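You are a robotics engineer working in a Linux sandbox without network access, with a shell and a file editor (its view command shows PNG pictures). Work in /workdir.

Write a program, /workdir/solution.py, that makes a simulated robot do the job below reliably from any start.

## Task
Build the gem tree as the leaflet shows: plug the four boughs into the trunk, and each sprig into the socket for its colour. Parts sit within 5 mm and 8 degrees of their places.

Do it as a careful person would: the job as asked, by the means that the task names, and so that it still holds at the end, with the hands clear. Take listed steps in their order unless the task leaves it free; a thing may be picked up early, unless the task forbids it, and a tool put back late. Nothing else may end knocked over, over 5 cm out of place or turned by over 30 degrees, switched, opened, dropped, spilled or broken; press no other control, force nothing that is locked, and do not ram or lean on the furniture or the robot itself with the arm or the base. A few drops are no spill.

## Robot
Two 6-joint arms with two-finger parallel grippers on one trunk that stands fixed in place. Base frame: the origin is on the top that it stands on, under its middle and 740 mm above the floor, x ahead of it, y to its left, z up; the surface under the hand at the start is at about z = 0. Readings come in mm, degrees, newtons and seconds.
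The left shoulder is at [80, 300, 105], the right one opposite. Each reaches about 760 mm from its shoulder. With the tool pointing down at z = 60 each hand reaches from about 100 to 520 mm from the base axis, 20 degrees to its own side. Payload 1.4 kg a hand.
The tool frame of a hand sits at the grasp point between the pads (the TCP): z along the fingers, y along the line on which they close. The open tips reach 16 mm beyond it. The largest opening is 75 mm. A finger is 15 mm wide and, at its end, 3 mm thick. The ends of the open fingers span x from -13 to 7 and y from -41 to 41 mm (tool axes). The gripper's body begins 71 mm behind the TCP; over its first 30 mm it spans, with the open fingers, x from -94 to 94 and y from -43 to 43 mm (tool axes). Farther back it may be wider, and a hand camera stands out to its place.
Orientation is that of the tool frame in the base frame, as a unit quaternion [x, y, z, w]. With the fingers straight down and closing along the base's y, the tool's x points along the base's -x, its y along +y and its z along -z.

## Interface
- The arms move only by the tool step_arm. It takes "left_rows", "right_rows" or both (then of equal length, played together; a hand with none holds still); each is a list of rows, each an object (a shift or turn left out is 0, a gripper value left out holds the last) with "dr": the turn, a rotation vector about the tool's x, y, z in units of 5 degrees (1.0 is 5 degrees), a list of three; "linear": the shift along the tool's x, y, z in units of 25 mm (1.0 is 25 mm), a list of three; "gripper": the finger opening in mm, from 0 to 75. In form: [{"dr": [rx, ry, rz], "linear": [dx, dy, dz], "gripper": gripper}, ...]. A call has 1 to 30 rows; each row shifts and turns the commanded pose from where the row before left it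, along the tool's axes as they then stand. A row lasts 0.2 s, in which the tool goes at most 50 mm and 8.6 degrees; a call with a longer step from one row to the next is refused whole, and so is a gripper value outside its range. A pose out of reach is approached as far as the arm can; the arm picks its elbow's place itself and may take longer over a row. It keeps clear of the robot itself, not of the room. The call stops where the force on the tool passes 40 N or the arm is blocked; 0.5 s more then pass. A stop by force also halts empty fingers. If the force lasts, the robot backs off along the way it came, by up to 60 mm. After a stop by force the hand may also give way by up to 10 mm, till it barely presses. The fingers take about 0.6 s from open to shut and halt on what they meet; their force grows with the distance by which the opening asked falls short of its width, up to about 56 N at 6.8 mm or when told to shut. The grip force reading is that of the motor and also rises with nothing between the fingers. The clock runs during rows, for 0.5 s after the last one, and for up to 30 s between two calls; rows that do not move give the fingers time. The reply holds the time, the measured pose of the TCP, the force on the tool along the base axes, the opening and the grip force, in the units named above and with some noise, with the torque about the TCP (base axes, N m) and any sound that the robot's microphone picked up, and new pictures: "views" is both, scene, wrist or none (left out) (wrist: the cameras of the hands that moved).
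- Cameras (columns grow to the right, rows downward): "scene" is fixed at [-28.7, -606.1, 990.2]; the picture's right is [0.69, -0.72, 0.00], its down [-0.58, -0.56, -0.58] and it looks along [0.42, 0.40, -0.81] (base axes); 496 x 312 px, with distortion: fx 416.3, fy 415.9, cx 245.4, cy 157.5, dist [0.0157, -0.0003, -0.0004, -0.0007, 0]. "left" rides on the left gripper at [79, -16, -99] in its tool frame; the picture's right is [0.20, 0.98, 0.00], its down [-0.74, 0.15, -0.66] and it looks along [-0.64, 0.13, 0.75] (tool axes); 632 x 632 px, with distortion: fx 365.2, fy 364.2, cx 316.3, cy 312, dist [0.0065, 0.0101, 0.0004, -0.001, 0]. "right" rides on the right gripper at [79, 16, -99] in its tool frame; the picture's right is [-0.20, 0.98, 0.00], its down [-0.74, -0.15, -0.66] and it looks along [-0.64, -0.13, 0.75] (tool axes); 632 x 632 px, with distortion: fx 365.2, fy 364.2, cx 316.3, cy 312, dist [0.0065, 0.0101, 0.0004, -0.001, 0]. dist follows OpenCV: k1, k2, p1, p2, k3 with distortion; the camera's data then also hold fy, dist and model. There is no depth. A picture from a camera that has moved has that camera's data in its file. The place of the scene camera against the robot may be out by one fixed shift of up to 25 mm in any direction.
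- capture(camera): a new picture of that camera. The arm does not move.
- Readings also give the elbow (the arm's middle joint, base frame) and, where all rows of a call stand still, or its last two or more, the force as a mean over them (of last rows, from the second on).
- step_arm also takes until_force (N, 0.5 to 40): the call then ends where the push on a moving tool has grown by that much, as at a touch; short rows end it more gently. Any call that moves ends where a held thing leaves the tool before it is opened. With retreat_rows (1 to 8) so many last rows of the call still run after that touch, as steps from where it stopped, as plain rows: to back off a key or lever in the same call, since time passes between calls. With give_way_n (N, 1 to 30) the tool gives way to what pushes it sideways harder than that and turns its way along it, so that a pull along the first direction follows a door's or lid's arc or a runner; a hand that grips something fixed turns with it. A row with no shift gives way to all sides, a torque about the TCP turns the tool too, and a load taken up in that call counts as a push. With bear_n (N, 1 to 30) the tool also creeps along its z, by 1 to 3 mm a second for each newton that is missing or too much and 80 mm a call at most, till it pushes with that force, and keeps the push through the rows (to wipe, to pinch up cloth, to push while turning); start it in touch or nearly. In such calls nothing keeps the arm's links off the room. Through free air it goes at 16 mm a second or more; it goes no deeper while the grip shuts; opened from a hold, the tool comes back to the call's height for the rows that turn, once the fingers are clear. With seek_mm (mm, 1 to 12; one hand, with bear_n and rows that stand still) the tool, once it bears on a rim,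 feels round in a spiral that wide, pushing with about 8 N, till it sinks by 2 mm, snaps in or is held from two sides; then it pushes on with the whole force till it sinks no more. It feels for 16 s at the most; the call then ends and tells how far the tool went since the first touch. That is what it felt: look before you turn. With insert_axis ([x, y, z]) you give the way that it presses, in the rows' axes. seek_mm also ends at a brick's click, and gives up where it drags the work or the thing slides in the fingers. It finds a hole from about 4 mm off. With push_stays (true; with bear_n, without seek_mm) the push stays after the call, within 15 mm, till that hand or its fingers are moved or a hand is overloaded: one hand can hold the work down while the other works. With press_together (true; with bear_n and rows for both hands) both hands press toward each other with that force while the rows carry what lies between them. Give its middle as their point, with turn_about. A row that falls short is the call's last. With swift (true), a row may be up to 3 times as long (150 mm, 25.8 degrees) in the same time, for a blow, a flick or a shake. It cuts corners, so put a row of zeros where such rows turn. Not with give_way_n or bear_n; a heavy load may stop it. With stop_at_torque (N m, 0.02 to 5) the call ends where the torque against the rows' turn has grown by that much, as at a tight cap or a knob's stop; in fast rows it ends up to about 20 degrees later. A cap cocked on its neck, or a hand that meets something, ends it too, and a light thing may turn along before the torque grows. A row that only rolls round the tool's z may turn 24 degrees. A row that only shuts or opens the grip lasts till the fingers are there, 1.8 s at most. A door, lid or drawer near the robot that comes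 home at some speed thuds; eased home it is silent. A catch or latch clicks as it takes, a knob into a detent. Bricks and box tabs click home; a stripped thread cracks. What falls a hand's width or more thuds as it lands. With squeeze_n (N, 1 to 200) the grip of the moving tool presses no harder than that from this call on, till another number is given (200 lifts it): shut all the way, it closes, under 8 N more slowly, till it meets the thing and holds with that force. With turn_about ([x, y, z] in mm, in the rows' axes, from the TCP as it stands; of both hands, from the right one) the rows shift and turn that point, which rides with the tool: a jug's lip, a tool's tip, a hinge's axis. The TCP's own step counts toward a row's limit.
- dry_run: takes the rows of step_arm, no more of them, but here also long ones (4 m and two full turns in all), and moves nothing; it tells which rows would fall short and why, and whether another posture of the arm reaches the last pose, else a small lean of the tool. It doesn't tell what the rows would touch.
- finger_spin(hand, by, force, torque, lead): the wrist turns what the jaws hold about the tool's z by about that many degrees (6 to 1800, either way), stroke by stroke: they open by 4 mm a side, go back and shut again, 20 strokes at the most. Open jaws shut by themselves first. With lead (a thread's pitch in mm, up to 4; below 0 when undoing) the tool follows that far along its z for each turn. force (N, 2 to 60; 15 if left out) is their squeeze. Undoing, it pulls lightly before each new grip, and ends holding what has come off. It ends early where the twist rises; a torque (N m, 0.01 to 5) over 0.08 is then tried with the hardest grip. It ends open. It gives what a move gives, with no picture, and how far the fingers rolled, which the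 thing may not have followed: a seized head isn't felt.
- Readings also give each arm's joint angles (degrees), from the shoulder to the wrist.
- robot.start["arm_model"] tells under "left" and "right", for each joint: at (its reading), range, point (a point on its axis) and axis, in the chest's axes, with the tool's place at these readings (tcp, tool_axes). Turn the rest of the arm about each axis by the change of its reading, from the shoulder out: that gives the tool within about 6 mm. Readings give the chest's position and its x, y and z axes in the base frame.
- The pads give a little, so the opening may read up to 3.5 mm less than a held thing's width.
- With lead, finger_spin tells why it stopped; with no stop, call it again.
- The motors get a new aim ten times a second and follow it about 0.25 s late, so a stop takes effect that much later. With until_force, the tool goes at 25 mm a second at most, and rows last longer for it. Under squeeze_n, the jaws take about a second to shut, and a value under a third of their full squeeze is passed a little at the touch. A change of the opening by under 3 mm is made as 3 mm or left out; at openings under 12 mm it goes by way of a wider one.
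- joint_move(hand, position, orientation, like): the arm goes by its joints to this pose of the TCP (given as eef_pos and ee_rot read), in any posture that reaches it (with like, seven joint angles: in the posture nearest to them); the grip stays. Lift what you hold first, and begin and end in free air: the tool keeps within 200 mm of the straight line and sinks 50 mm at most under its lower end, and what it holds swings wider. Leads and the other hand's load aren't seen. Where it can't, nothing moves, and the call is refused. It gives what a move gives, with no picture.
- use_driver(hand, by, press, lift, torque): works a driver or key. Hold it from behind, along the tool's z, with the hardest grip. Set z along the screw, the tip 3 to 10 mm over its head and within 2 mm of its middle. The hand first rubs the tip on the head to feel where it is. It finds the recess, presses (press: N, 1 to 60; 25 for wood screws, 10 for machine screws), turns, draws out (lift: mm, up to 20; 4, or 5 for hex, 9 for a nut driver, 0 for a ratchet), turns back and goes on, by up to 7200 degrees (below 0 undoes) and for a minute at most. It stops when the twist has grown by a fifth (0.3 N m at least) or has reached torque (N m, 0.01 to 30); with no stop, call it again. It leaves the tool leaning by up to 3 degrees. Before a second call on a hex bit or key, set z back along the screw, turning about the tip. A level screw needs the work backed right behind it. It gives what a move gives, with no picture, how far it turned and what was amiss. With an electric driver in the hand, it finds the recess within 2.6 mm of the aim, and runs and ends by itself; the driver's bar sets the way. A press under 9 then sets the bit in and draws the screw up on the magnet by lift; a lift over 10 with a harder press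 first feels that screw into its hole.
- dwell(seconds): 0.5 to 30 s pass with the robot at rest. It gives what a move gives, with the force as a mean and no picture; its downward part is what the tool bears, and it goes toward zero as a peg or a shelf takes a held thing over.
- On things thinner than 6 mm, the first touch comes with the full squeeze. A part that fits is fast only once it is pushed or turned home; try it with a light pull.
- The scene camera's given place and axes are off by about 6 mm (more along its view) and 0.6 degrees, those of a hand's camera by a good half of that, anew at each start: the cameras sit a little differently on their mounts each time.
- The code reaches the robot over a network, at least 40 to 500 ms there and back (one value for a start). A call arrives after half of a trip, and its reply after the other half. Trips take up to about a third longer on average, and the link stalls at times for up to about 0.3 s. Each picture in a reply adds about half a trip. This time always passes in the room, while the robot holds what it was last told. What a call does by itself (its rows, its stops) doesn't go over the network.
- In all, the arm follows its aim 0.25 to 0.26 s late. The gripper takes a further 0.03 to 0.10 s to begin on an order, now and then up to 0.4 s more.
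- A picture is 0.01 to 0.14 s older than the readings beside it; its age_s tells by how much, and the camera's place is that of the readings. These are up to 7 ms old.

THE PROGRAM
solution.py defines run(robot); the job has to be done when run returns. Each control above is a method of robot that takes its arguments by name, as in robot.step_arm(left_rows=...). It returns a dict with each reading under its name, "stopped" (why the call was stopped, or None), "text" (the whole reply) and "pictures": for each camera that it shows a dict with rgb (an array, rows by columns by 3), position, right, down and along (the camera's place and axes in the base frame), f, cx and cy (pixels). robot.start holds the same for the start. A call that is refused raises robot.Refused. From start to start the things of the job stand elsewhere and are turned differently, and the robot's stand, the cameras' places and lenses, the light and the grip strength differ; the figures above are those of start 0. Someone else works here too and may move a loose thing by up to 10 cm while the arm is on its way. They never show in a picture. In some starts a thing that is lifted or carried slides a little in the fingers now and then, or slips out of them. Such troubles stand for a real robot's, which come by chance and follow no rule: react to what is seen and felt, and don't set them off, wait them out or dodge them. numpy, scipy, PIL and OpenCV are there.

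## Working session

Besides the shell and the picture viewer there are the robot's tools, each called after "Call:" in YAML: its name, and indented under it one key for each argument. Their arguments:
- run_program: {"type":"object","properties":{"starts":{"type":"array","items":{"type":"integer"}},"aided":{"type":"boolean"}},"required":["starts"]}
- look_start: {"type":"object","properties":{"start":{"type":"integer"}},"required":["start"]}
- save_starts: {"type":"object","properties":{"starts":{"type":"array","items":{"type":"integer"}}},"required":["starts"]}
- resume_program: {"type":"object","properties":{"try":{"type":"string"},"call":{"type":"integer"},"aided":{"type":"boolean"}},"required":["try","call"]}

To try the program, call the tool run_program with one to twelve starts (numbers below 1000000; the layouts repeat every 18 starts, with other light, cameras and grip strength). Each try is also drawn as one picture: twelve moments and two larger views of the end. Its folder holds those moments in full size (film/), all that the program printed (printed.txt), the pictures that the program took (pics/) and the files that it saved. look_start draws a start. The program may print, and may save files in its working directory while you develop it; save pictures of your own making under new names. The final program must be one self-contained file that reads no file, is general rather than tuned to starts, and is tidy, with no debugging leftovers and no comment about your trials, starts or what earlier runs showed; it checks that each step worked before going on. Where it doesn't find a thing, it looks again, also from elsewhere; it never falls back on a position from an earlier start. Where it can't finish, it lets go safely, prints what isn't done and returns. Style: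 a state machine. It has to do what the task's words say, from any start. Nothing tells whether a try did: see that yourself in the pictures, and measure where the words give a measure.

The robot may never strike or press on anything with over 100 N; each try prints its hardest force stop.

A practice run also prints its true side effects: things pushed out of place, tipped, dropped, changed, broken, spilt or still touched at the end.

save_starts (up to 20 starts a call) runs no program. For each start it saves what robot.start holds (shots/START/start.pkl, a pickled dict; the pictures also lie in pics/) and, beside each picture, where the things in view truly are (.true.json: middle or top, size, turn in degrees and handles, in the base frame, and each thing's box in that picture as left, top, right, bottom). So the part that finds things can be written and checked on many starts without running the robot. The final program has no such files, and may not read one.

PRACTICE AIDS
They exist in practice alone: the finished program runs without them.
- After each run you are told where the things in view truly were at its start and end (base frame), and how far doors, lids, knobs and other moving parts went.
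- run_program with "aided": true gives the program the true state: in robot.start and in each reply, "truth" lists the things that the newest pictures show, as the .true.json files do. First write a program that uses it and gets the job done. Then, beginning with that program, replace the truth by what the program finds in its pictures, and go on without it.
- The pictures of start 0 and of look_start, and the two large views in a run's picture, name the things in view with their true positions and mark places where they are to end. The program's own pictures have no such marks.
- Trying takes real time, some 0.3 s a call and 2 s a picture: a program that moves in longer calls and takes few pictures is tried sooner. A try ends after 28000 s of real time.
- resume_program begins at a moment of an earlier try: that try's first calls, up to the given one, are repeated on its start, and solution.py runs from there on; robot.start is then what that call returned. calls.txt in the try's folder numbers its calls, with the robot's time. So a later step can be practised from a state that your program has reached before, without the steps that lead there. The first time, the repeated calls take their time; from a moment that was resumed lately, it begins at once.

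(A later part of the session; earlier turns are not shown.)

```bash
cd /workdir && cat src/e_plan.py
```

```text
# ---------------------------------------------------------------- room to move

class Field:
    """A grid that tells how far a point is from what is solid."""

    def __init__(self, low, high, step):
        self.low, self.step = np.array(low), step
        self.cells = np.moveaxis(np.mgrid[tuple(slice(a, b, step) for a, b in zip(low, high))], 0, -1).astype(float)

    def fill(self, solid):
        self.distances = ndimage.distance_transform_edt(~solid, self.step)
        return self

    def __call__(self, points):
        inside = np.clip(points, self.low, self.cells[-1, -1, -1])
        distances = ndimage.map_coordinates(self.distances, np.moveaxis((inside - self.low) / self.step, -1, 0), order=1)
        return np.hypot(distances, norm(points - inside, axis=-1))


def finger_field():
    """One finger of the shut hand, with its share of the gripper's body."""
    field = Field((-146, -40, -160), (58, 80, 66), 2)
    solid = np.zeros(field.cells.shape[:3], bool)
    for points in [part.points for part in hand_shape(0)[:8:2]] + [box((-88, -50, -110), (3, 26, -67))]:
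        faces = ConvexHull(points).equations
        solid |= (field.cells @ faces[:, :3].T + faces[:, 3]).max(-1) < 0.6
    return field.fill(solid)


FINGER_FIELD = finger_field()
BODY_BEADS = np.array([[x, y, -88, 25] for x in (-68, -18) for y in (-24, 24)] + [[-44, 0, -128, 36], [85, 17, -107, 20]]
                      + np.linspace([0, 3, -136, 9], [64, 14, -116, 8], 5).tolist())
LINK_BEADS = {1: np.linspace([0, 0, 0, 45], [0, 0, 264, 38], 7), 2: np.linspace([-55, 0, 20, 36], [-60, 0, 245, 34], 6),
              3: np.array([[-45, 0, 37, 30], [-58, 0, 74, 34], [0, 0, 74, 35]])}
FOOT_BEADS = np.array([[0, 0, 10, 58], [0, 0, 55, 50]])
FINGER_BEADS = np.array([[0, 0, 4, 14], [-8, 0, -18, 30], [-32, 0, -48, 48]])
NO_LOAD = np.zeros((0, 4))
MAST_BEADS = np.array([[-20, 0, 20, 85]] + [[-20, 0, z, 45] for z in range(80, 640, 40)])


def finger_gaps(points, opening):
    """How far points, given in tool axes, are from the fingers."""
    return FINGER_FIELD(np.stack([points[..., X], abs(points[..., Y]) - opening / 2, points[..., Z]], -1))


def ground_gaps(thing, points):
    """How far points are from a board or the stone, taken as a box."""
    beyond = abs(carry(inv(thing.pose()), points)) - thing.shape[0].points.max(0)
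    return norm(np.maximum(beyond, 0), axis=-1) + np.minimum(beyond.max(-1), 0)


def arm_beads(hand, joints):
    """The tool's poses, and spheres for the hand and wrist, for the forearm, and for the upper arm and its foot."""
    frames = hand.stand() @ np.array(joint_frames(hand.name, joints))
    body = carry_beads(frames[-1], BODY_BEADS * [1, SIDE[hand.name], 1, 1])
    upper, fore, wrist = (carry_beads(frames[k], rows) for k, rows in LINK_BEADS.items())
    foot = carry_beads(shift(z=-105) @ frames[0], FOOT_BEADS)
    return frames[-1], np.concatenate([body, wrist], -2), fore, np.concatenate([upper, foot], -2)


def map_clutter(world, views):
    """Where the pictures show neither bare table nor the job's things, something else stands.  It is taken
    to be as tall as the pictures allow, up to a height that grows with the distance from its rim."""
    field = Field((-150, -1000, 0), (900, 800, 380), 12)
    cells, ground = field.cells, field.cells[:, :, 0]
    clear, covered = np.zeros(cells.shape[:3], bool), np.zeros(ground.shape[:2], bool)
    posts = [(MAST_BEADS[0, :3], 110)] + [(hand.foot.pose()[:3, 3], 85) for hand in world.hands.values()]
    for view in views:
        matcher = Matcher(view, world.things)
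        known = cv2.dilate(matcher.draw().ids, np.ones((17, 17))) > 0
        patches = ndimage.label(cv2.blur(view.maps[TABLE], (5, 5)) > 0.4)[0]
        bare = (np.bincount(patches.ravel()) > 1500)[patches] & (patches > 0)
        points = carry(inv(matcher.camera), cells)
        pixels = view.project(points)
        seen = view.inside(pixels) & (points[..., Z] > 50)
        clear |= seen & view.at(bare, pixels)
        unexplained = seen[:, :, 0] & ~view.at(bare | known, pixels[:, :, 0]) & (points[:, :, 0, Z] < 700)
        for post, radius in posts:
            for share in np.linspace(0, 0.5, 11):
                unexplained &= norm((ground + share * (matcher.camera[:3, 3] - ground) - post)[..., :2], axis=-1) > radius
        covered |= unexplained
    free = clear[:, :, 0].copy()
    for base in world.bases:
        if base.known():
            free |= ground_gaps(base, ground) < 25
    covered = ndimage.binary_opening(covered & ~free, np.ones((3, 3)))
    to_free, to_covered = (ndimage.distance_transform_edt(~mask, field.step) for mask in (free, covered))
    heights = np.where(to_covered < np.minimum(to_free, 80), np.minimum(60 + 1.8 * to_free, 300), -1)
    return field.fill((cells[..., Z] <= heights[..., None]) & ~np.logical_or.accumulate(clear, 2))


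class Room:
    """What one arm has to keep clear of, as things stand.  A part that it is to handle is left out."""

    def __init__(self, world, hand, part=None):
        self.world, self.hand = world, hand
        things = [thing for thing in world.things if thing.known() and thing is not part and not thing.rides_on(hand)]
        self.grounds = [thing for thing in things if thing in world.bases]
        self.beads = np.vstack([carry_beads(thing.pose(), thing.beads) for thing in things] + [MAST_BEADS])
        for other in world.hands.values():
            if other is not hand:
                self.reserve(other, other.joints())

    def reserve(self, other, joints, load=NO_LOAD):
        """Keeps room for the other arm at these joint angles."""
        tool, *links = arm_beads(other, joints)
        self.beads = np.vstack([self.beads, *links, carry_beads(tool, np.vstack([FINGER_BEADS, load]))])

    def clearance(self, joints, opening, load=NO_LOAD):
        """For each row of joint angles, the least gap round the arm, its fingers and its load (beads in tool axes)."""
        tools, body, fore, upper = arm_beads(self.hand, joints)
        corners = np.vstack([part.points[4 * (k > 1):] for k, part in enumerate(hand_shape(opening)[:8])])
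        small = carry_beads(tools, np.vstack([load, np.pad(corners, ((0, 0), (0, 1)))]))
        head = np.concatenate([body, small], 1)
        own = norm(head[:, :, None, :3] - upper[:, None, :, :3], axis=-1) - head[:, :, None, 3] - upper[:, None, :, 3]
        spheres = np.concatenate([fore, head], 1)
        centres = spheres[..., :3]
        gaps = np.min([centres[..., Z], self.world.clutter(centres)] + [ground_gaps(g, centres) for g in self.grounds], 0)
        solid = spheres[0, :, 3] > 0
        to_beads = (cdist(centres[:, solid].reshape(-1, 3), self.beads[:, :3]) - self.beads[:, 3]).min(1)
        gaps[:, solid] = np.minimum(gaps[:, solid], to_beads.reshape(len(joints), -1))
        near = self.beads[cdist(self.beads[:, :3], tools[:, :3, 3]).min(1) - self.beads[:, 3] < 170]
        to_fingers = finger_gaps(carry(inv(tools), near[:, :3]), opening) - near[:, 3]
        return np.min([(gaps - spheres[..., 3]).min(1), 3 * own.min((1, 2)), to_fingers.min(1, initial=99)], 0)

    def sight(self, tools, opening, points, extra=NO_LOAD):
        """For each tool pose, the share of these points that its camera would see."""
        cameras = tools @ CAMERA[self.hand.name]
        eyes, blockers = cameras[:, None, :3, 3], np.vstack([self.beads, extra])
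        rays = points - eyes
        lengths = norm(rays, axis=-1, keepdims=True)
        rays /= lengths
        offsets = blockers[:, :3] - eyes
        along = np.clip(rays @ offsets.swapaxes(1, 2), 0, lengths - 10)
        apart = np.sum(offsets ** 2, -1)[:, None] - 2 * along * (rays @ offsets.swapaxes(1, 2)) + along ** 2
        hidden = (apart < (0.85 * blockers[:, 3]) ** 2).any(-1)
        for share in np.linspace(0.3, 1, 24):
            hidden |= finger_gaps(carry(inv(tools), eyes + share * lengths * rays), opening) < 1.2
        return np.mean(~hidden & (angle_between(rays, cameras[:, None, :3, Z]) < 38), 1)

    def within_limits(self, joints):
        return np.clip(joints, *(self.hand.limits() + [[1.5], [-1.5]]))

    def raised(self, joints, lifts):
        """Joint angles that hold the tool higher, drawing it back or tilting it where the arm can't follow."""
        poses, higher = shift(z=lifts) @ tool_pose(self.hand.name, joints), np.full(6, np.nan)
        for back in (0, 15, 40, 90):
            heading = np.radians(joints[..., 0] * SIDE[self.hand.name])
            nearer = solve_joints(self.hand.name, shift(-back * np.cos(heading), -back * np.sin(heading)) @ poses)
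            higher = np.where(np.isnan(higher).any(-1, keepdims=True), nearer, higher)
        return self.within_limits(np.where(np.isnan(higher).any(-1, keepdims=True), joints, higher))

    def overlook(self, pose, lift, opening, load, points):
        """Joint angles for a lift above a pose, drawn back as far as it takes to keep some points in sight."""
        backs = np.array([0, 0.3, 0.6, 0.9])
        x, y = -lift * np.outer((pose @ CAMERA[self.hand.name])[:2, Z], backs)
        joints = self.hand.joints_for(shift(x, y) @ pose)
        joints = self.raised(np.where(np.isnan(joints).any(1, keepdims=True), joints[0], joints), lift)
        seen = self.sight(self.hand.stand() @ tool_pose(self.hand.name, joints), opening, points)
        return joints[np.argmax(seen - 0.1 * backs + np.minimum(self.clearance(joints, opening, load), 25) / 10)]

    def reachable(self, poses, lift):
        return self.hand.joint_room(self.hand.joints_for(np.array([poses, shift(z=lift) @ poses]))).min(0)

    def costs(self, poses, lift, opening):
        """For each pose, the cost of going straight up from it by a lift; infinite if that can't be done."""
        room, costs = self.reachable(poses, lift), np.full(len(poses), np.inf)
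        good = np.flatnonzero(room > 1)
        if len(good):
            joints = self.hand.joints_for(shift(z=[0, lift / 2, lift])[:, None] @ poses[good])
            gaps = np.array([self.clearance(rows, opening) for rows in [*joints, self.raised(joints[-1], 25)]]).min(0)
            strain = 3 * np.exp(-room[good] / 4) + 0.5 * np.sum(((joints[0, :, 4:] - [90, 0]) / [45, 100]) ** 2, 1)
            strain += 3 * np.exp((20 - joints[-1, :, 2]) / 8)
            costs[good] = np.where(gaps > 0, 10 * np.exp(-gaps / 4) + np.exp(-gaps / 20) + strain, np.inf)
        return costs

    def route(self, goal, opening, load):
        """Joint angles to go through on the way to a goal, or None.  The gap kept grows with the distance from both ends."""
        ends = np.array([self.hand.joints(), goal])
        end_gaps, end_places = self.clearance(ends, opening, load), tool_pose(self.hand.name, ends)[:, :3, 3]

        def passable(joints, margin):
            away = cdist(tool_pose(self.hand.name, joints)[:, :3, 3], end_places)
            return self.clearance(joints, opening, load) >= np.minimum((end_gaps - 2 + margin / 150 * away).min(1), margin)

        for margin, scatter in ((25, 10), (15, 20), (10, 30), (6, 15)):
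            ladders = np.array([self.raised(end, np.array([20, 45, 80, 120, 170, 230])) for end in ends])
            shares, rungs = RNG.uniform(0, 1, (70, 1)), RNG.integers(6, size=(2, 70))
            between = shares * ladders[0, rungs[0]] + (1 - shares) * ladders[1, rungs[1]] + RNG.normal(0, scatter, (70, 6))
            nodes = np.vstack([*ladders, self.within_limits(between)])
            nodes = np.vstack([ends, nodes[passable(nodes, margin)]])
            scaled = nodes * [6, 6, 5, 3, 3, 2]
            lengths, checked = cdist(scaled, scaled) + 20, set()
            for _ in range(150):
                distances, following = dijkstra(lengths, indices=1, return_predecessors=True)
                if np.isinf(distances[0]):
                    break
                path = [0]
                while path[-1] != 1:
                    path.append(following[path[-1]])
                for a, b in set(zip(path, path[1:])) - checked:
                    if not passable(np.linspace(nodes[a], nodes[b], 2 + int(lengths[a, b] / 10)), margin).all():
                        lengths[a, b] = lengths[b, a] = np.inf
                        break
                    checked.add((a, b))
                else:
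                    return nodes[path[1:]]
        return None


# ---------------------------------------------------------------- grips

def sprig_grips():
    """Tool poses in a sprig's frame, on its ball, with the cost of each."""
    pitch, lean = grid(range(12, 85, 6), (-12, 0, 12)).T
    return shift(z=BALL[2]) @ turn(X, lean) @ turn(Y, 180 - pitch), ((pitch - 25) / 25) ** 2 + abs(lean) / 4


def bough_grips(kind):
    """Tool poses in a bough's frame, on one of its cups, with the cost of each."""
    heading, pitch = grid(range(0, 360, 6), range(-24, 81, 6)).T
    round_cup = shift(z=-9) @ turn(Z, heading) @ turn(Y, 180 - pitch) @ shift(x=1, z=-2)
    grips, own = (shift(*bough_cups(kind).T)[:, None] @ round_cup).reshape(-1, 4, 4), beads(bough_shape(kind))
    points = carry(inv(grips), own[:, :3])
    jutting = abs(points[..., Y]) + own[:, 3] > CUP[0] + 1
    gaps = np.min([np.where(jutting, finger_gaps(points, opening) - own[:, 3], 99) for opening in (10, 18, 26)], (0, 2))
    costs = norm(grips[:, :2, 3], axis=1) / 40 + 5 * np.exp(-gaps / 2)
    return grips[gaps > 1.5], costs[gaps > 1.5]


def handling(grips, spins, **sizes):
    return SimpleNamespace(grips=grips[0], costs=grips[1], spins=turn(Z, np.array(spins)), **sizes)


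HANDLING = {
    "sprig": handling(sprig_grips(), range(0, 360, 10), peg=16, approach=53, width=40, release=47, firm=35, weight=0.25),
    "long": handling(bough_grips("long"), [0], peg=20, approach=25, width=10, release=19, firm=45, weight=0.7),
    "short": handling(bough_grips("short"), [0], peg=20, approach=25, width=10, release=19, firm=45, weight=0.55)}
LIGHT_SQUEEZE = 12
MOUTH = np.array([(0, 0, z) for z in (-12, -5, 1, 4, 10, 17)])  # what is to be seen at a seat, in its frame
STAND_OFF = 8


def place_costs(room, part, seat, grips):
    """The tool poses, for each grip and spin, that put a part in a seat, and their costs."""
    way = HANDLING[part.kind]
    poses = (seat @ way.spins @ grips[:, None]).reshape(-1, 4, 4)
    costs = room.costs(poses, way.peg + STAND_OFF, way.release)
    good, above = np.isfinite(costs), shift(z=way.peg + 3)
    if good.any():
        tools, load = above @ poses[good], carry_beads(above @ seat, part.beads)
        seen = room.sight(tools, way.width, carry(seat, MOUTH), load)
        steep = angle_between((tools @ CAMERA[room.hand.name])[:, :3, 3] - seat[:3, 3], seat[:3, Z])
        costs[good] += 8 * (1 - seen) ** 2 + 2 * (1 - seen) + ((steep - 42) / 30) ** 2
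    return poses.reshape(len(grips), -1, 4, 4), costs.reshape(len(grips), -1)


def pick_costs(room, part, grips):
    """The tool poses, for each grip and spin, that take a part where it is, and their costs."""
    way = HANDLING[part.kind]
    poses = part.pose() @ way.spins @ grips[:, None]
    return poses, room.costs(poses.reshape(-1, 4, 4), way.peg + STAND_OFF, way.approach).reshape(len(grips), -1)


def plan_picks(world, hand, parts, seats):
    """For each seat and part that this hand can bring together, the cheapest grip."""
    way, room = HANDLING[parts[0].kind], Room(world, hand, parts[0])

    def in_reach(poses):
        tools = np.array(poses)[:, None, None] @ way.spins @ way.grips[:, None]
        return (room.reachable(tools, way.peg + STAND_OFF) > 1).any((0, 2))

    usable = np.flatnonzero(in_reach([seat.pose() for seat in seats]) & in_reach([part.pose() for part in parts]))
    if not len(usable):
        return
    grips = way.grips[usable]
    picks = [pick_costs(Room(world, hand, part), part, grips) for part in parts]
    for seat in seats:
        costs = way.costs[usable] + place_costs(room, parts[0], seat.pose(), grips)[1].min(1)
        for part, (poses, pick) in zip(parts, picks):
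            totals = pick + costs[:, None]
            if np.isfinite(totals.min()):
                grip = inv(part.pose()) @ poses.reshape(-1, 4, 4)[totals.argmin()]
                yield SimpleNamespace(cost=totals.min(), hand=hand, seat=seat, part=part, grip=grip)


def plan_look(room, points, opening, distance, earlier):
    """The cost and joint angles of the best look at these points from about this far, unlike the earlier ones."""
    hand, middle = room.hand, points.mean(0)
    heading, pitch, spread = RNG.uniform(0, [360, 60, 1], (1500, 3)).T
    far = distance * (0.85 + 1.8 * spread ** 2)
    sighted = carry(CAMERA[hand.name], far[:, None] * [0, -0.34, 0.94])
    tools = shift(*middle) @ turn(Z, heading) @ turn(Y, 180 - pitch) @ shift(*-sighted.T)
    joints = hand.joints_for(tools)
    good = hand.joint_room(joints) > 5
    if not good.any():
        return np.inf, None
    tools, joints = tools[good], joints[good]
    costs = 10 * (1 - room.sight(tools, opening, points)) + 2 * far[good] / distance + norm(joints - hand.joints(), axis=1) / 200
    for eye in earlier:
        costs += 4 * np.exp(-angle_between((tools @ CAMERA[hand.name])[:, :3, 3] - middle, eye - middle) / 30)
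    costs[room.clearance(joints, opening) < 35] = np.inf
    return costs.min(), joints[costs.argmin()]
```

```bash
cd /workdir && cat src/f_arm.py dev/log.py dev/few.py dev/sum.py
```

```text
# ---------------------------------------------------------------- driving a soft arm

class Setback(Exception):
    """A step did not work out."""


class Arm:
    """Leads the tool along paths of true joint angles, allowing for sag, friction and play."""

    FRICTION = np.array([0.25, 0.5, 0.4, 0.45, 0.4, 0.35])
    SOFTNESS = np.array([0.72, 0.72, 0.72, 5.7, 5.7, 5.7])  # degrees for each N m
    LEAST_TURN = np.array([0.08, 0.08, 0.08, 0.15, 0.15, 0.3])

    def __init__(self, robot, hand):
        self.robot, self.hand, self.name = robot, hand, hand.name
        self.aim = np.delete(robot.start["arm_model"][self.name]["at"], 2)
        self.joints, self.ways, self.grip = self.aim.copy(), np.zeros(6), 75.0
        self.lag = np.column_stack([np.zeros(6), np.zeros(6), self.FRICTION])
        self.lag_cov = np.tile(np.diag([0.25, 0.15, 0.15]) ** 2, (6, 1, 1))
        self.weight, self.weight_at = 0.0, np.zeros(3)
        self.take(robot.start)

    def take(self, reply):
        """Reads the joints, sharpened by the finer reading of the tool's place."""
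        joints = np.delete(reply[f"{self.name}_joint angles"], 2)
        slopes, finer = point_slopes(self.name, joints), reply[f"{self.name}_eef_pos"] - tool_pose(self.name, joints)[:3, 3]
        joints += slopes.T @ np.linalg.solve(slopes @ slopes.T + 4 * np.eye(3), finer)
        self.ways = np.clip(self.ways + (joints - self.joints) / 0.16, -1, 1)
        self.joints, self.reply = joints, reply
        self.opening, self.force = reply[f"{self.name}_opening"], np.array(reply[f"{self.name}_force"])
        self.hand.read(SimpleNamespace(joints=joints, ways=self.ways, opening=self.opening))

    def lag_terms(self, joints, ways):
        """A joint trails its aim by a rest, by a share of its load and by its friction."""
        return np.column_stack([np.ones(6), gravity_torques(self.name, joint_frames(self.name, joints)), ways])

    def bend(self, joints, point, force):
        """How far the aim must lead the joints for a point of the tool to push with a force."""
        return self.SOFTNESS * np.degrees(point_slopes(self.name, joints, point).T @ force) / 1000

    def lead(self, joints, ways):
        return np.sum(self.lag_terms(joints, ways) * self.lag, 1) + self.bend(joints, self.weight_at, [0, 0, self.weight])

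    def learn_lag(self, ways, travel):
        terms, misses = self.lag_terms(self.joints, ways), self.aim - self.joints - self.lead(self.joints, ways)
        self.lag_cov[:, 0, 0] += 0.025 ** 2 + 0.08 ** 2 * np.minimum(travel / 30, 1)
        for k in np.flatnonzero(ways):
            spread = self.lag_cov[k] @ terms[k]
            gain = spread / (terms[k] @ spread + 0.18 ** 2)
            self.lag[k] += gain * misses[k]
            self.lag_cov[k] -= np.outer(gain, spread)

    def aim_for(self, true_joints, ways):
        """The aim that brings the joints there; a joint whose way is 0 is left at ease where it is."""
        joints = np.where(ways, true_joints - self.hand.joint_errors(self.hand.error_effects(true_joints, ways)), self.joints)
        return joints + self.lead(joints, ways)

    def rows(self, aims):
        poses = tool_pose(self.name, np.vstack([self.aim, aims]))
        return [{"linear": (step[:3] / 25).tolist(), "dr": (step[3:] / 5).tolist(), "gripper": float(self.grip)}
                for step in to_vector(inv(poses[:-1]) @ poses[1:])]

    def send(self, aims, look=False, **options):
        for first in range(0, len(aims), 30):
            part = aims[first:first + 30]
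            if look and first + 30 >= len(aims):
                options["views"] = "wrist"
            try:
                self.take(self.robot.step_arm(**{f"{self.name}_rows": self.rows(part)}, **options))
            except self.robot.Refused as refusal:
                raise Setback(f"a move of the {self.name} arm was refused: {refusal}") from None
            self.aim = part[-1]
            if self.reply["stopped"]:
                self.aim = self.joints.copy()
                self.lag_cov[:, 0, 0] += 0.4 ** 2
                raise Setback(f"the {self.name} arm was stopped: {self.reply['stopped']}")

    def follow(self, corners, pace=30.0, touching=False):
        """Goes through these true joint angles at up to pace mm a row, easing into the last."""
        corners = np.vstack([self.hand.joints(), corners])
        path = np.vstack([corners[:1]] + [np.linspace(a, b, 2 + int(abs(b - a).max()))[1:] for a, b in zip(corners, corners[1:])])
        poses = tool_pose(self.name, path)
        steps = to_vector(inv(poses[:-1]) @ poses[1:])
        lengths = np.max([norm(steps[:, :3], axis=1), 5.5 * norm(steps[:, 3:], axis=1), 4 * abs(np.diff(path, axis=0)).max(1)], 0)
        along = np.concatenate([[0], np.cumsum(lengths + 1e-6)])
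        left = [0.0]
        while left[-1] < along[-1]:
            left.append(left[-1] + min(pace, 2 + left[-1], 4 + 0.6 * (along[-1] - left[-1])))
        marks = along[-1] * (1 - np.array(left[::-1]) / left[-1])
        stops = np.column_stack([np.interp(marks, along, column) for column in path.T])
        ways, last, aims = np.zeros(6), stops[0], []
        for stop in stops[1:]:
            turning = abs(stop - last) > self.LEAST_TURN
            ways, last = np.where(turning, np.sign(stop - last), ways), np.where(turning, stop, last)
            aims.append(self.aim_for(stop, ways))
        self.send(aims)
        if not touching:
            self.learn_lag(ways, np.ptp(path, axis=0))

    def slide(self, goal, pace=15.0, touching=False):
        """Goes straight to a pose."""
        start = self.hand.pose()
        step = to_vector(inv(start) @ goal)
        shares = np.linspace(0, 1, 2 + int(norm(step[:3]) / 8))[1:, None]
        corners = self.hand.joints_for(start @ to_pose(step * shares))
        if self.hand.joint_room(corners).min() < -1:
            raise Setback(f"the {self.name} arm can't go straight on")
        self.follow(corners, pace, touching)

    def miss(self, goal, point=(0, 0, 0)):
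        """How far a point of the tool is from where the goal would have it."""
        return (carry(goal, [point]) - carry(self.hand.pose(), [point]))[0]

    def settle(self, goal, point=(0, 0, 0), within=1.1):
        """Goes to a pose and corrects till a point of the tool is near enough."""
        for _ in range(6):
            if norm(self.miss(goal, point) * [1, 1, 0.5]) < within and norm(to_vector(inv(goal) @ self.hand.pose())[3:]) < 1:
                return
            self.slide(goal)

    def stir(self, point, push=2.5, sideways=1.5):
        """Presses a point of the tool down, leaning to all sides in turn, so that it slips down a chamfer."""
        joints = self.hand.joints()
        down = self.hand.joints_for(shift(z=-1) @ self.hand.pose()) - joints
        sinking = self.aim_for(joints, np.sign(down) * (abs(down) > 0.02))
        forces = [[sideways * np.cos(a), sideways * np.sin(a), -push] for a in np.radians(np.arange(0, 541, 45))]
        self.send([sinking + self.bend(joints, point, force) for force in forces + [[0, 0, -push]]])

    def set_grip(self, opening, squeeze=200):
        self.grip = opening
        self.send([self.aim] * (7 if opening == 0 else 4), squeeze_n=squeeze)

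    def picture(self):
        self.send([self.aim] * 2, look=True)
        view = View(self.reply["pictures"][self.name], self.hand.eye)
        view.hand, view.reading = self.hand, self.hand.reading
        return view


import pickle,time
np.set_printoptions(precision=1,suppress=True,linewidth=200)
LOG=open('log.txt','w');T0=time.time();JOB=[]
def L(*a): print(*a,file=LOG,flush=True)
def _snap(W): return dict(belief=W.belief.save(),things=[(None if t.parent is None else 'table' if t.parent is W.table else t.parent.name if isinstance(t.parent,Hand) else W.things.index(t.parent),t.anchor,t.plugged,t.sort) for t in W.things],readings={n:h.reading for n,h in W.hands.items()},casts={n:list(h.eye.casts) for n,h in W.hands.items()})
_init=Job.__init__
def _i(self,robot): _init(self,robot);JOB.append(self)
Job.__init__=_i
_pic=Arm.picture
def _p(self):
    v=_pic(self);_p.n=v.n=getattr(_p,'n',0)+1;j=JOB[0];p=dict(self.reply['pictures'][self.name]);p['rgb']=cv2.imencode('.png',np.ascontiguousarray(p['rgb']))[1]
    pickle.dump(dict(hand=self.name,pic=p,reading=self.hand.reading,t=self.reply['t'],snap=_snap(j.world),part=j.world.things.index(j.part) if j.part else None,truth=self.reply.get('truth')),open(f'shot{_p.n:03d}.pkl','wb'));return v
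Arm.picture=_p
_obs=World.observe
def _o(self,view,doubts=None):
    j=JOB[0];st=[t.pose() if t.known() else None for t in self.things];a=_obs(self,view,doubts);p=j.part
    pickle.dump(dict(snap=_snap(self)),open(f'after{view.n:03d}.pkl','wb'))
    x=f'   pic {view.n}{view.hand.name[0]} all {a.share(self.things):.2f}/{a.due(self.things):.0f}'+''.join(f' MISSING {t.name}' for t in a.missing)
    x+=''.join(f' MOVED {t.name} {difference(s,t.pose()):.0f}' for t,s in zip(self.things,st) if s is not None and t.known() and t in self.bases+[p] and difference(s,t.pose())>4)
    if p and p.known():
        x+=f' part {a.share([p]):.2f}/{a.due([p]):.0f}'
        if j.holding() or j.seat.part is p:
            o=j.seat.offset(p);x+=f' holder {a.share([j.seat.holder]):.2f}/{a.due([j.seat.holder]):.0f} tip {carry(o,[(0,0,-j.way.peg)])[0]} rot {to_vector(turn(Z,-heading(o)*(p.kind=="sprig"))@o)[3:]}'
            if j.holding(): x+=f' slid {to_vector(inv(j.grip)@j.hold())} doubt {j.tip_doubt():.2f}'
        else: x+=f' off {to_vector(inv(p.pose()@j.grip)@j.arm.hand.pose())}'
    L(x);return a
World.observe=_o
_sl=Arm.slide
def _s(self,goal,*a,**k):
    _sl(self,goal,*a,**k);L('     slide miss',self.miss(goal),'F',self.force)
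Arm.slide=_s
_st=Arm.stir
def _str(self,*a,**k):
    t=JOB[0].tip();_st(self,*a,**k);L('     stir',t,'->',JOB[0].tip())
Arm.stir=_str
_send=Arm.send;MOVES=[]
def _sd(self,aims,*a,**k):
    j0=self.joints.copy()
    try: _send(self,aims,*a,**k)
    finally:
        MOVES.append(dict(hand=self.name,aims=np.array(aims),before=j0,after=self.joints.copy(),lag=self.lag.copy(),force=self.force,state=STATE[0],t=self.reply['t']));pickle.dump(MOVES,open('moves.pkl','wb'))
Arm.send=_sd;STATE=['']
def _wrap(f):
    def g(self):
        STATE[0]=f.__name__
        L(f'{f.__name__} t={self.arm.reply["t"]:.0f} real={time.time()-T0:.0f} {self.arm.name} open {self.arm.opening}'+(f' {self.part.name} grip {self.grip[:3,3]} tilt {180-tilt(self.grip):.0f}' if f.__name__=='reach' else ''))
        if f.__name__=='choose': pickle.dump(self.world.clutter.distances.astype(np.float32),open('clutter.pkl','wb'))
        try: return f(self)
        except Setback as e: L('  SETBACK',e);raise
    g.__name__=f.__name__;return g
for _n in 'survey study_trunk choose reach grasp lift bring hover align enter push_home release recover finish search_base search_part inspect put_down'.split():
    if hasattr(Job,_n): setattr(Job,_n,_wrap(getattr(Job,_n)))
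Job.SETBACKS=12
import sys,re,glob
# compact digest of a log: one line per part
def digest(f):
    out=[];cur=''
    for l in open(f):
        l=l.rstrip();w=l.split()
        if l.startswith('reach'):
            out.append(cur);m=re.search(r't=(\d+) real=\d+ (\w)\w+ open \S+ (\w+) (\w+) grip (\[.*\]) tilt (\d+)',l);cur=f'{m[1]} {m[2]} {m[3]} {m[5] if m[4]=="bough" else ""} {m[6]}°';st='reach'
        elif not l.startswith(' '):
            st=w[0]
            if st in('survey','study_trunk','search_part','inspect','put_down','finish'): cur+=f' <{st}>'
            if st=='lift': cur+=f' open{w[-1]}'
        elif w[0]=='pic':
            m=re.search(r'pic (\d+)(\w) all (\S+)/',l)
            if float(m[3])<.72 and st!='survey': cur+=f' [{m[1]}{m[2]} all{m[3]}]'
            for x in re.findall(r'MISSING [a-z ]+?(?= MOVED| MISSING| part|$)|MOVED [a-z ]+\d+',l): cur+=f' [{m[1]} {x}]' if st!='survey' else ''
            t=re.search(r'tip (\[.*?\])',l);d=re.search(r'doubt (\S+)',l);t=t and re.sub(r' +',' ',t[1]).replace('[ ','[')
            if st=='hover' and d: cur+=f' h{m[1]}{m[2]}:{d[1]}'
            if st in('enter','push_home') and t: cur+=f' {st[0]}{m[1]}{m[2]}{t}'
            if st=='align': cur+=' a'
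            if st=='release': cur+=f' REL{t}'
        elif w[0]=='stir': cur+=' '+re.sub(r' +',' ',l.strip())
        elif w[0]=='SETBACK': cur+=' !!'+' '.join(w[1:])[:70]+'!!'
    out.append(cur);return out
if __name__=='__main__':
    for r in sys.argv[1:]:
        for f in sorted(glob.glob(f'/workdir/runs/{int(r.split(":")[0]):03d}_start'+(r.split(':')[1] if ':' in r else '*')+'/log.txt')):
            print(f.split('/')[-2]);print('\n'.join(digest(f)))
```

```bash
cd /workdir && cat src/a_base.py src/b_parts.py src/c_see.py
```

```text
"""Builds the gem tree: four boughs into the trunk, then each sprig into the cup for its colour.

The hand cameras match solid models of the parts to their pictures.  One Kalman filter holds
the places of all things together with the errors of the arms and of the camera mounts.
A planner picks arm, grip and path for each part, and a state machine does and checks each step.
Units are mm, degrees and newtons; poses are 4 x 4 matrices in the base frame.
"""
import itertools
from types import SimpleNamespace

import cv2
import numpy as np
from numpy.linalg import inv, norm
from scipy import ndimage
from scipy.optimize import linear_sum_assignment
from scipy.sparse.csgraph import dijkstra
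from scipy.spatial import ConvexHull
from scipy.spatial.distance import cdist
from scipy.spatial.transform import Rotation

RNG = np.random.default_rng(0)
X, Y, Z = 0, 1, 2


# ---------------------------------------------------------------- poses

def shift(x=0.0, y=0.0, z=0.0):
    x, y, z = np.broadcast_arrays(x, y, z)
    pose = np.tile(np.eye(4), x.shape + (1, 1))
    pose[..., X, 3], pose[..., Y, 3], pose[..., Z, 3] = x, y, z
    return pose


def turn(axis, degrees):
    angle = np.radians(degrees)
    pose = np.tile(np.eye(4), angle.shape + (1, 1))
    i, j = (axis + 1) % 3, (axis + 2) % 3
    pose[..., i, i] = pose[..., j, j] = np.cos(angle)
    pose[..., j, i], pose[..., i, j] = np.sin(angle), -np.sin(angle)
    return pose


def to_pose(vector):
    """The pose of a shift and a rotation vector."""
    vector = np.asarray(vector, float)
    pose = np.tile(np.eye(4), vector.shape[:-1] + (1, 1))
    pose[..., :3, :3] = Rotation.from_rotvec(np.radians(vector[..., 3:])).as_matrix()
    pose[..., :3, 3] = vector[..., :3]
    return pose


def to_vector(pose):
    rotation = np.degrees(Rotation.from_matrix(pose[..., :3, :3]).as_rotvec())
    return np.concatenate([pose[..., :3, 3], rotation], -1)


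def carry(pose, points):
    return np.asarray(points, float) @ pose[..., :3, :3].swapaxes(-1, -2) + pose[..., None, :3, 3]


def twists(axes, origin):
    """Columns: how the world moves for a shift along, and a turn about, each of these axes."""
    x, y, z = np.radians(origin)
    out = np.zeros((6, 6))
    out[:3, :3] = out[3:, 3:] = axes
    out[:3, 3:] = np.array([[0, -z, y], [z, 0, -x], [-y, x, 0]]) @ axes
    return out


def angle_between(a, b):
    return np.degrees(np.arccos(np.clip(np.sum(a * b, -1) / (norm(a, axis=-1) * norm(b, axis=-1)), -1, 1)))


def grid(*ranges):
    return np.array(list(itertools.product(*ranges)), float)


# ---------------------------------------------------------------- the arms' kinematics

SIDE = {"right": 1, "left": -1}
JOINT_AXES = (Z, Y, Y, Y, X, Z)
JOINT_LOW = np.array([-147.0, -87, 3, -87, 3, -117])
JOINT_HIGH = np.array([172.0, 117, 174, 87, 177, 117])
LINKS = shift([60, 20, 0, -60, 0, 0, 44], 0, [105, 0, 264, 245, 74, 0, 166.3])
CAMERA = {"right": to_pose([79, 16, -100, -29.5, -36.27, 96.8]),
          "left": to_pose([79, -16, -100, -34.3, -27.96, 74.7])}


def joint_signs(hand):
    side = SIDE[hand]
    return np.array([side, 1, 1, 1, side, side])


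def joint_frames(hand, joints):
    """The frames of the six joints and of the tool."""
    angles = (np.asarray(joints, float) - [0, 0, 0, 0, 90, 0]) * joint_signs(hand)
    frames = [shift(y=-300 * SIDE[hand])]
    for k, axis in enumerate(JOINT_AXES):
        frames.append(frames[-1] @ LINKS[k] @ turn(axis, angles[..., k]))
    return frames[1:] + [frames[-1] @ LINKS[6]]


def tool_pose(hand, joints):
    return joint_frames(hand, joints)[-1]


def joint_twists(hand, frames):
    columns = [twists(f[:3, :3], f[:3, 3])[:, 3 + axis] for f, axis in zip(frames, JOINT_AXES)]
    return np.array(columns).T * joint_signs(hand)


def point_slopes(hand, joints, point=(0, 0, 0)):
    """How far a point of the tool moves for a degree of each joint."""
    frames = joint_frames(hand, joints)
    return (inv(twists(np.eye(3), carry(frames[-1], [point])[0])) @ joint_twists(hand, frames))[:3]


def solve_joints(hand, pose):
    """The joint angles for a tool pose, NaN where the arm is too short."""
    mirror = np.diag([1.0, SIDE[hand], 1, 1])
    wrist = inv(LINKS[0]) @ shift(y=300) @ mirror @ pose @ mirror @ inv(LINKS[6])
    swing = np.degrees(np.arctan2(wrist[..., Y, 3], wrist[..., X, 3]))
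    wrist = turn(Z, -swing) @ wrist
    pitch = np.arctan2(wrist[..., X, Z], wrist[..., Z, Z]) % (2 * np.pi)
    out = wrist[..., X, 3] - LINKS[1, X, 3] - LINKS[4, Z, 3] * np.sin(pitch)
    up = wrist[..., Z, 3] - LINKS[4, Z, 3] * np.cos(pitch)
    upper, fore = LINKS[2, Z, 3], norm(LINKS[3, :3, 3])
    cosine = (out ** 2 + up ** 2 - upper ** 2 - fore ** 2) / (2 * upper * fore)
    bend = np.arccos(np.where(abs(cosine) < 1, cosine, np.nan))
    shoulder = np.arctan2(out, up) - np.arctan2(fore * np.sin(bend), upper + fore * np.cos(bend))
    elbow = bend - np.arctan2(LINKS[3, X, 3], LINKS[3, Z, 3])
    yaw = np.arccos(np.clip(wrist[..., Y, Z], -1, 1))
    roll = np.arctan2(wrist[..., Y, X], wrist[..., Y, Y])
    return np.stack([swing, *np.degrees([shoulder, elbow, pitch - shoulder - elbow, yaw, roll])], -1)


def gravity_torques(hand, frames):
    """N m on each joint from the weight of the links beyond it."""
    masses = [(1, 1.2, (0, 0, 132)), (2, 1.0, (-30, 0, 122)), (3, 0.46, (-40, 0, 74)),
              (4, 0.35, (0, 0, 15)), (4, 0.6, (0, 0, 70))]
    moves, torques = joint_twists(hand, frames), np.zeros(6)
    for link, mass, centre in masses:
        rise = moves[Z] + np.cross(np.radians(moves[3:].T), carry(frames[link], [centre])[0])[:, Z]
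        torques[:link + 1] -= np.degrees(mass * 9.81e-3 * rise[:link + 1])
    return torques


# ---------------------------------------------------------------- solid models of the parts and the hand

BRASS, COPPER, WOOD, DARK, TABLE, GREEN, PURPLE, ORANGE, RED, YELLOW, ANY_GEM, OTHER = range(12)
GEMS = {GREEN: "green", PURPLE: "purple", ORANGE: "orange", RED: "red", YELLOW: "yellow"}

CUP = np.array([5.0, 20.0])                       # radius, height
SOCKET = np.array([5.95, 24.0])                   # half width, height
SQUARE_PEG = np.array([3.3, 19.5])                # half width, length
SQUARE_COLLAR = np.array([5.8, 4.2])
ROUND_PEG = np.array([2.33, 15.2])
ROUND_COLLAR = np.array([4.75, 2.7, 2.5, 5.1])    # radius and height of its rim, then of its cone
BALL = np.array([19.5, 13.0, 32.0])               # radius, half height, height of its middle over the collar

# A bough's frame lies under its collar, x toward its tip.  Limbs are rows of x, y, z and radius.
BOUGH_CUPS = {"long": np.array([[53.6, 32, 46.1], [99.6, 0, 36.6]]),
              "short": np.array([[38.0, 31, 47.5], [82.9, 0, 37.4]])}
MAIN_LIMB = {"long": np.array([[0.5, 0, 8.4, 4.5], [3.5, 0, 15.7, 4.3], [12.2, 0, 20.2, 4.5], [32.6, 2.4, 19.3, 4],
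                               [53, 3.3, 15.9, 3.4], [83.2, 0, 8.2, 3.3], [99.4, 0, 13.4, 2.9]]),
             "short": np.array([[0.0, 0, 8.6, 3.9], [0.8, 0, 12.8, 3.8], [10.2, 0, 19.7, 4.3], [24, 1.3, 20.7, 3.5],
                                [45.4, 2.6, 15.8, 3.5], [64.5, 0.3, 10.2, 3.3], [81.4, 0, 13.6, 2.6]])}
SIDE_LIMB = {"long": np.array([[27, 0.6, 21.8, 3.3], [38.1, 15.8, 20.6, 3], [46.7, 27.2, 19.4, 2.5], [53.4, 32, 23.5, 2.3]]),
             "short": np.array([[21, 0, 20.3, 3.2], [28, 11.3, 22.4, 2.8], [33, 24.8, 20.3, 2.5], [37.7, 31.3, 24.7, 2.3]])}
BOUGH_SAG = {"long": 3.6, "short": 3.0}

TRUNK_SOCKETS = np.array([[23.0, 0, 98], [0, 23, 140]])
TRUNK_TOP = np.array([0.0, 0, 200])
TRUNK_STEM = np.array([[0.0, 0, 36, 8], [0, 0, 68, 9], [0, 0, 108, 7], [0, 0, 148, 4.5], [0, 0, 176, 3]])
TRUNK_ARMS = np.array([[[4.0, 0, 48, 4.2], [15.4, 0, 57.5, 4.7], [21, 0, 66, 3.7]],
                       [[0.0, 5, 91, 4], [0, 16, 100, 4.2], [0, 22, 109, 2.9]]])
STONE = np.array([90.0, 72.0, 33.0])

BOARD_TOP = np.array([24.3, 21.8])                # the boughs' board, the sprigs' board
BOARD_HALF = np.array([[140.6, 65.8], [137.8, 74.7]])
BOUGH_HOLES = np.array([[-122.7, 49.1], [-40.9, -44.6], [40.9, 49.1], [122.7, -44.6]])
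SPRIG_PITCH = np.array([61.0, 60.0])
SPRIG_HOLES = [(i, j) for i in range(-2, 3) for j in range(-1, 2) if i * j != -2]

# Sections of a finger in tool axes: z, then x and thickness of its front edge, then those of its back edge.
FINGER = np.array([[14.2, 6.05, 2.5, -5.65, 0.2], [-11, 6.4, 6.7, -26.8, 8.3], [-35, 6.25, 16.3, -43, 19],
                   [-51, 5.9, 23.5, -77, 21.6], [-68, -0.8, 29.4, -96, 18]])


def piece(points, material, sigma, ground=False):
    """A convex piece of a thing; sigma tells how true its outline is (mm), None if it is not to be matched."""
    return SimpleNamespace(points=np.asarray(points, float), material=material, sigma=sigma, ground=ground)


def lathe(profile, at=(0, 0, 0), sides=20):
    """Points of a solid whose profile is a list of radius and height."""
    angles = (np.arange(sides) + 0.5) * 2 * np.pi / sides
    grow = np.sqrt(2) if sides == 4 else 1
    return np.array([[r * grow * np.cos(a), r * grow * np.sin(a), z] for r, z in profile for a in angles]) + at


def tube(size, top, sides=20):
    return lathe([(size[0], 0), (size[0], -size[1])], top, sides)


def peg(size, sides=20):
    return lathe([(size[0], 0), (size[0], 0.8 - size[1]), (size[0] - 0.7, -size[1])], sides=sides)


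def oval(radius, height):
    return [(radius * np.cos(a), height * np.sin(a)) for a in np.radians([-72, -45, -15, 15, 45, 72])]


def limb(rows, sigma):
    sphere = lathe(oval(1, 1), sides=8)
    return [piece(np.vstack([a[:3] + a[3] * sphere, b[:3] + b[3] * sphere]), COPPER, sigma)
            for a, b in zip(rows, rows[1:])]


def box(low, high):
    return grid(*zip(low, high))


def beads(shape):
    """Spheres, as rows of x, y, z and radius, that fill a shape but for its ground piece."""
    rows = []
    for part in shape:
        middle = part.points.mean(0)
        if part.material >= GREEN:
            rows += [[*centre, BALL[1] + 0.5] for centre in lathe([(BALL[0] - BALL[1] + 1, 0)], middle, 7)]
        elif not part.ground:
            offsets = part.points - middle
            axis = np.linalg.svd(offsets, full_matrices=False)[2][0]
            radius = norm(np.cross(offsets, axis), axis=1).max()
            half = max(np.ptp(offsets @ axis) / 2 - 0.7 * radius, 0)
            rows += [[*(middle + t * axis), radius] for t in np.linspace(-half, half, int(1.8 + half / 3.5))]
    return np.reshape(rows, (-1, 4))


def carry_beads(pose, rows):
    centres = carry(pose, rows[:, :3])
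    return np.concatenate([centres, np.broadcast_to(rows[:, 3:], centres.shape[:-1] + (1,))], -1)


def bough_cups(kind):
    side, tip = BOUGH_CUPS[kind]
    return np.array([side, side * [1, -1, 1], tip])


def bough_shape(kind):
    """The pieces of a bough; as in a sprig, the peg comes first."""
    return ([piece(peg(SQUARE_PEG, 4), BRASS, 0.1), piece(tube(SQUARE_COLLAR, (0, 0, SQUARE_COLLAR[1]), 4), BRASS, 0.15)]
            + [piece(tube(CUP, top), BRASS, 0.1) for top in bough_cups(kind)]
            + limb(MAIN_LIMB[kind], 0.7) + limb(SIDE_LIMB[kind], 0.7) + limb(SIDE_LIMB[kind] * [1, -1, 1, 1], 0.7))


def sprig_shape(colour):
    rim, rim_top, cone, cone_top = ROUND_COLLAR
    return [piece(peg(ROUND_PEG), BRASS, 0.1), piece(lathe([(rim, 0), (rim, rim_top), (cone, cone_top)]), BRASS, 0.12),
            piece(lathe([(2.3, cone_top), (2.3, BALL[2] - BALL[1] + 2)], sides=10), COPPER, 1.0),
            piece(lathe(oval(*BALL[:2]), (0, 0, BALL[2]), 14), colour, 3.0)]


def trunk_shape():
    stone = lathe([(0.9, 0), (1, 0.3), (0.9, 0.75), (0.55, 1)]) * STONE
    pieces = [piece(stone, DARK, 8.0, ground=True), piece(tube(CUP, TRUNK_TOP), BRASS, 0.1)] + limb(TRUNK_STEM, 2.5)
    for side in (1, -1):
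        pieces += [piece(tube(SOCKET, top * [side, side, 1], 4), BRASS, 0.1) for top in TRUNK_SOCKETS]
        for arm in TRUNK_ARMS:
            pieces += limb(arm * [side, side, 1, 1], 1.5)
    return pieces


def board_shape(index):
    rim = [corner for side in (1, -1) for t in np.linspace(-1, 1, 17) for corner in ((t, side), (side, t))]
    points = [[*(BOARD_HALF[index] * xy), z] for xy in rim for z in (0, BOARD_TOP[index])]
    return [piece(points, WOOD, 0.5, ground=True)]


def hand_shape(opening):
    """The fingers, the blades first, and the gripper's body, in tool axes."""
    sections = np.array([[(front, 0, z), (front, wide, z), (back, 0, z), (back, thin, z)]
                         for z, front, wide, back, thin in FINGER]) + [0, opening / 2, 0]
    fingers = [piece(np.vstack(sections[k:k + 2]) * [1, side, 1], DARK, 0.25 if k == 0 else None)
               for k in range(len(sections) - 1) for side in (1, -1)]
    half = max(opening / 2 + 26, 43)
    return fingers + [piece(box((-88, -half, -82), (3, half, -67)), DARK, None),
                      piece(box((-88, -43, -110), (3, 43, -82)), DARK, None)]


# ---------------------------------------------------------------- pictures

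class Eye:
    """Tells materials by their tints: log red over green, log green over blue and log brightness.
    The camera's colour cast is read from the table, which in turn is known by the gripper's grey."""

    TABLE_TINT = np.array([-0.22, 0.10])
    COLOURS = [(BRASS, (58, 98), (0.74, 9)), (BRASS, (68, 98), (0.36, 9)), (COPPER, (10, 45), (0.34, 9)),
               (WOOD, (46, 66), (0.22, 0.68)), (GREEN, (120, 162), (0.45, 9)), (PURPLE, (-85, -35), (0.38, 9)),
               (ORANGE, (20, 60), (0.72, 9)), (RED, (-20, 13), (0.5, 9)), (YELLOW, (70, 95), (0.6, 9))]

    def __init__(self):
        self.casts = []

    def tints(self, rgb):
        red, green, blue = cv2.split(np.log(cv2.GaussianBlur(rgb.astype(np.float32), (0, 0), 0.7) + 4))
        tints = np.dstack([red - green, green - blue, np.maximum(red, green) - np.float32(np.log(100))])
        cast = np.median(self.casts, 0) if self.casts else np.median(tints[540:620, 220:420, :2], (0, 1))
        spots = cv2.blur(tints[:460], (5, 5))[::4, ::4, :2].reshape(-1, 2) - self.TABLE_TINT
        table = spots[norm(spots - cast, axis=1) < 0.12]
        if len(table) > 1000:
            self.casts.append(np.median(table, 0))
            cast = np.median(self.casts, 0)
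        return tints - np.append(cast, 0).astype(np.float32)

    def material_maps(self, rgb):
        """For each material, how well each pixel suits it, from 0 to 1."""
        u, v, light = cv2.split(self.tints(rgb))
        hue, depth = np.degrees(np.arctan2(v, u)), np.hypot(u, v)

        def within(values, low, high, edge):
            return np.clip(np.minimum(values - low, high - values) / edge + 0.5, 0, 1)

        maps = np.zeros((OTHER,) + u.shape, np.float32)
        for material, hues, depths in self.COLOURS:
            maps[material] = np.maximum(maps[material], within(hue, *hues, 7) * within(depth, *depths, 0.13))
        maps[DARK] = within(depth, -1, 0.15, 0.08) * within(light, -9, 0.25, 0.4)
        maps[TABLE] = within(np.hypot(u - self.TABLE_TINT[0], v - self.TABLE_TINT[1]), -1, 0.11, 0.08)
        for gem in GEMS:
            maps[gem] = np.minimum(cv2.GaussianBlur(maps[gem], (0, 0), 3) * 3, 1)
        maps[ANY_GEM] = maps[list(GEMS)].max(0)
        return maps


class View:
    """A hand camera's picture without distortion, with a map of each material's likelihood."""

    def __init__(self, picture, eye):
        self.focal = np.array([picture["f"], picture["fy"]])
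        self.centre = np.array([picture["cx"], picture["cy"]])
        lens = np.array([[self.focal[0], 0, self.centre[0]], [0, self.focal[1], self.centre[1]], [0, 0, 1]])
        self.size = np.array(picture["rgb"].shape[1::-1])
        warp = cv2.initUndistortRectifyMap(lens, np.array(picture["dist"], float), None, lens, tuple(self.size), cv2.CV_32FC1)
        self.rgb = cv2.remap(np.ascontiguousarray(picture["rgb"], np.uint8), *warp, cv2.INTER_CUBIC,
                             borderMode=cv2.BORDER_REPLICATE)
        self.maps = eye.material_maps(self.rgb)
        self.blurred = {0: self.maps}

    def project(self, points):
        """Pixels of points given in the camera's axes."""
        return points[..., :2] / np.maximum(points[..., 2:], 1) * self.focal + self.centre

    def inside(self, pixels, margin=0):
        return ((pixels >= margin) & (pixels <= self.size - 1 - margin)).all(-1)

    def at(self, image, pixels):
        cells = np.clip(np.rint(pixels), 0, self.size - 1).astype(int)
        return image[cells[..., 1], cells[..., 0]]

    def material(self, materials, pixels, blur=0):
        """How likely the materials are at the pixels, which are a table of places."""
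        if blur not in self.blurred:
            self.blurred[blur] = np.array([np.minimum(1.5 * cv2.GaussianBlur(m, (0, 0), blur), 1) for m in self.maps])
        pixels = np.clip(pixels, 0, self.size - 1).astype(np.float32)
        rows = pixels[..., 1] + (materials * self.size[1]).astype(np.float32)
        return cv2.remap(self.blurred[blur].reshape(-1, self.size[0]), pixels[..., 0], rows, cv2.INTER_LINEAR)


class Sketch:
    """Things drawn as a camera should see them, and points along their visible outlines."""

    def __init__(self, view, camera, things):
        self.view = view
        self.ids = np.zeros(view.size[::-1], np.uint16)
        drawn, to_camera = [], inv(camera)
        for index, (pose, shape) in enumerate(things):
            pose = to_camera @ pose
            for number, part in shape:
                points = carry(pose, part.points)
                near = np.flatnonzero(points[:, Z] > 12)
                pixels = view.project(points[near]).astype(np.float32)
                if len(near) < 4 or (pixels.max(0) < 0).any() or (pixels.min(0) > view.size).any():
                    continue
                hull = cv2.convexHull(pixels, returnPoints=False)[:, 0]
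                depth = norm(points.mean(0)) + 2000 * part.ground
                drawn.append((depth, index, number, part, points[near[hull]], pixels[hull]))
        drawn.sort(key=lambda item: -item[0])
        for k, item in enumerate(drawn):
            cv2.fillConvexPoly(self.ids, np.rint(item[-1] * 8).astype(np.int32), k + 1, shift=3)
        self.owners = np.array([-1] + [item[1] for item in drawn])
        self.numbers = np.array([-1] + [item[2] for item in drawn])
        self.materials = np.array([OTHER] + [item[3].material for item in drawn])
        self.grounds = np.array([False] + [item[3].ground for item in drawn])
        self.sigmas = np.array([0] + [item[3].sigma or 0 for item in drawn])
        self.trace([item[4:] for item in drawn])

    def trace(self, outlines):
        """Sets points along the outlines and keeps those that lie against another material."""
        view = self.view
        ids = np.repeat(np.arange(len(outlines)) + 1, [len(item[0]) for item in outlines])
        points, pixels = (np.concatenate(column) for column in zip(*outlines))
        following = np.where(np.roll(ids, -1) == ids, np.arange(len(ids)) + 1, np.searchsorted(ids, ids))
        sides = pixels[following] - pixels
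        lengths = norm(sides, axis=1) + 1e-6
        spacing = np.maximum(np.bincount(ids, lengths) / 150, np.where(self.sigmas > 0.3, 5, 2.5))
        counts = lengths / spacing[ids] * (self.sigmas[ids] > 0)
        ends = np.cumsum(counts)
        marks = np.arange(0.5, ends[-1])
        side = np.searchsorted(ends, marks)
        share = 1 - (ends[side] - marks) / counts[side]
        places = points[side] + share[:, None] * (points[following[side]] - points[side])
        spots, own = view.project(places), ids[side]
        normals = sides[side, ::-1] * [1, -1] / lengths[side, None]
        inner, outer = view.at(self.ids, spots - 1.5 * normals), view.at(self.ids, spots + 2.5 * normals)
        keep = view.inside(spots, 5) & (inner == own) & (outer < own) & (self.materials[outer] != self.materials[own])
        self.piece, self.points, self.pixels, self.normals = own[keep], places[keep], spots[keep], normals[keep]
        self.material, self.owner = self.materials[self.piece], self.owners[self.piece]
        self.scale = view.focal[0] / self.points[:, Z]
        self.weights = np.interp(self.sigmas[self.piece], [0.5, 0.7, 1.5], [1, 0.5, 0]) * np.minimum(self.scale / 1.2, 1) ** 2

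    def find_edges(self, reach):
        """For each outline point, how far out the picture's edge lies (px) and whether there is one."""
        if not len(self.pixels):
            return np.zeros(0), np.zeros(0, bool)
        view = self.view
        steps = np.arange(-reach - 3, reach + 4)
        lines = (self.pixels[:, None] + steps[:, None] * self.normals[:, None]).astype(np.float32)
        likely = view.material(self.material[:, None], lines)
        band = (likely[:, :-2] + likely[:, 1:-1] + likely[:, 2:]) / 3
        drop = band[:, :-4] - band[:, 4:]
        colours = cv2.remap(view.rgb, lines[..., 0], lines[..., 1], cv2.INTER_LINEAR).astype(np.float32)
        slope = norm(colours[:, 4:-2] - colours[:, 2:-4], axis=2)
        rough = (self.material == COPPER) | (self.material >= GREEN)
        slope = np.where(rough[:, None], np.maximum(drop, 0), slope) + 1e-6
        merit = np.maximum(drop, 0) * np.sqrt(slope) * np.exp(-0.5 * (steps[3:-3] / reach) ** 2)
        rows, best = np.arange(len(merit)), merit.argmax(1)
        found = (drop[rows, best] > 0.3) & (best > 0) & (best < 2 * reach)
        window = np.clip(best[:, None] + np.arange(-2, 3), 0, 2 * reach)
        weights = np.take_along_axis(slope, window, 1)
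        weights = np.maximum(weights - 0.4 * weights.max(1, keepdims=True), 0)
        return (weights * window).sum(1) / weights.sum(1) - reach, found

    def pixel_moves(self, camera):
        """How each outline point moves in the picture for a twist of its thing against the camera."""
        rays = np.zeros((len(self.points), 2, 3))
        rays[:, 0, 0] = rays[:, 1, 1] = 1
        rays[:, :, 2] = -self.points[:, :2] / self.points[:, 2:]
        along = self.scale[:, None, None] * rays @ camera[:3, :3].T
        return np.concatenate([along, np.radians(np.cross(carry(camera, self.points)[:, None], along))], 2)
```

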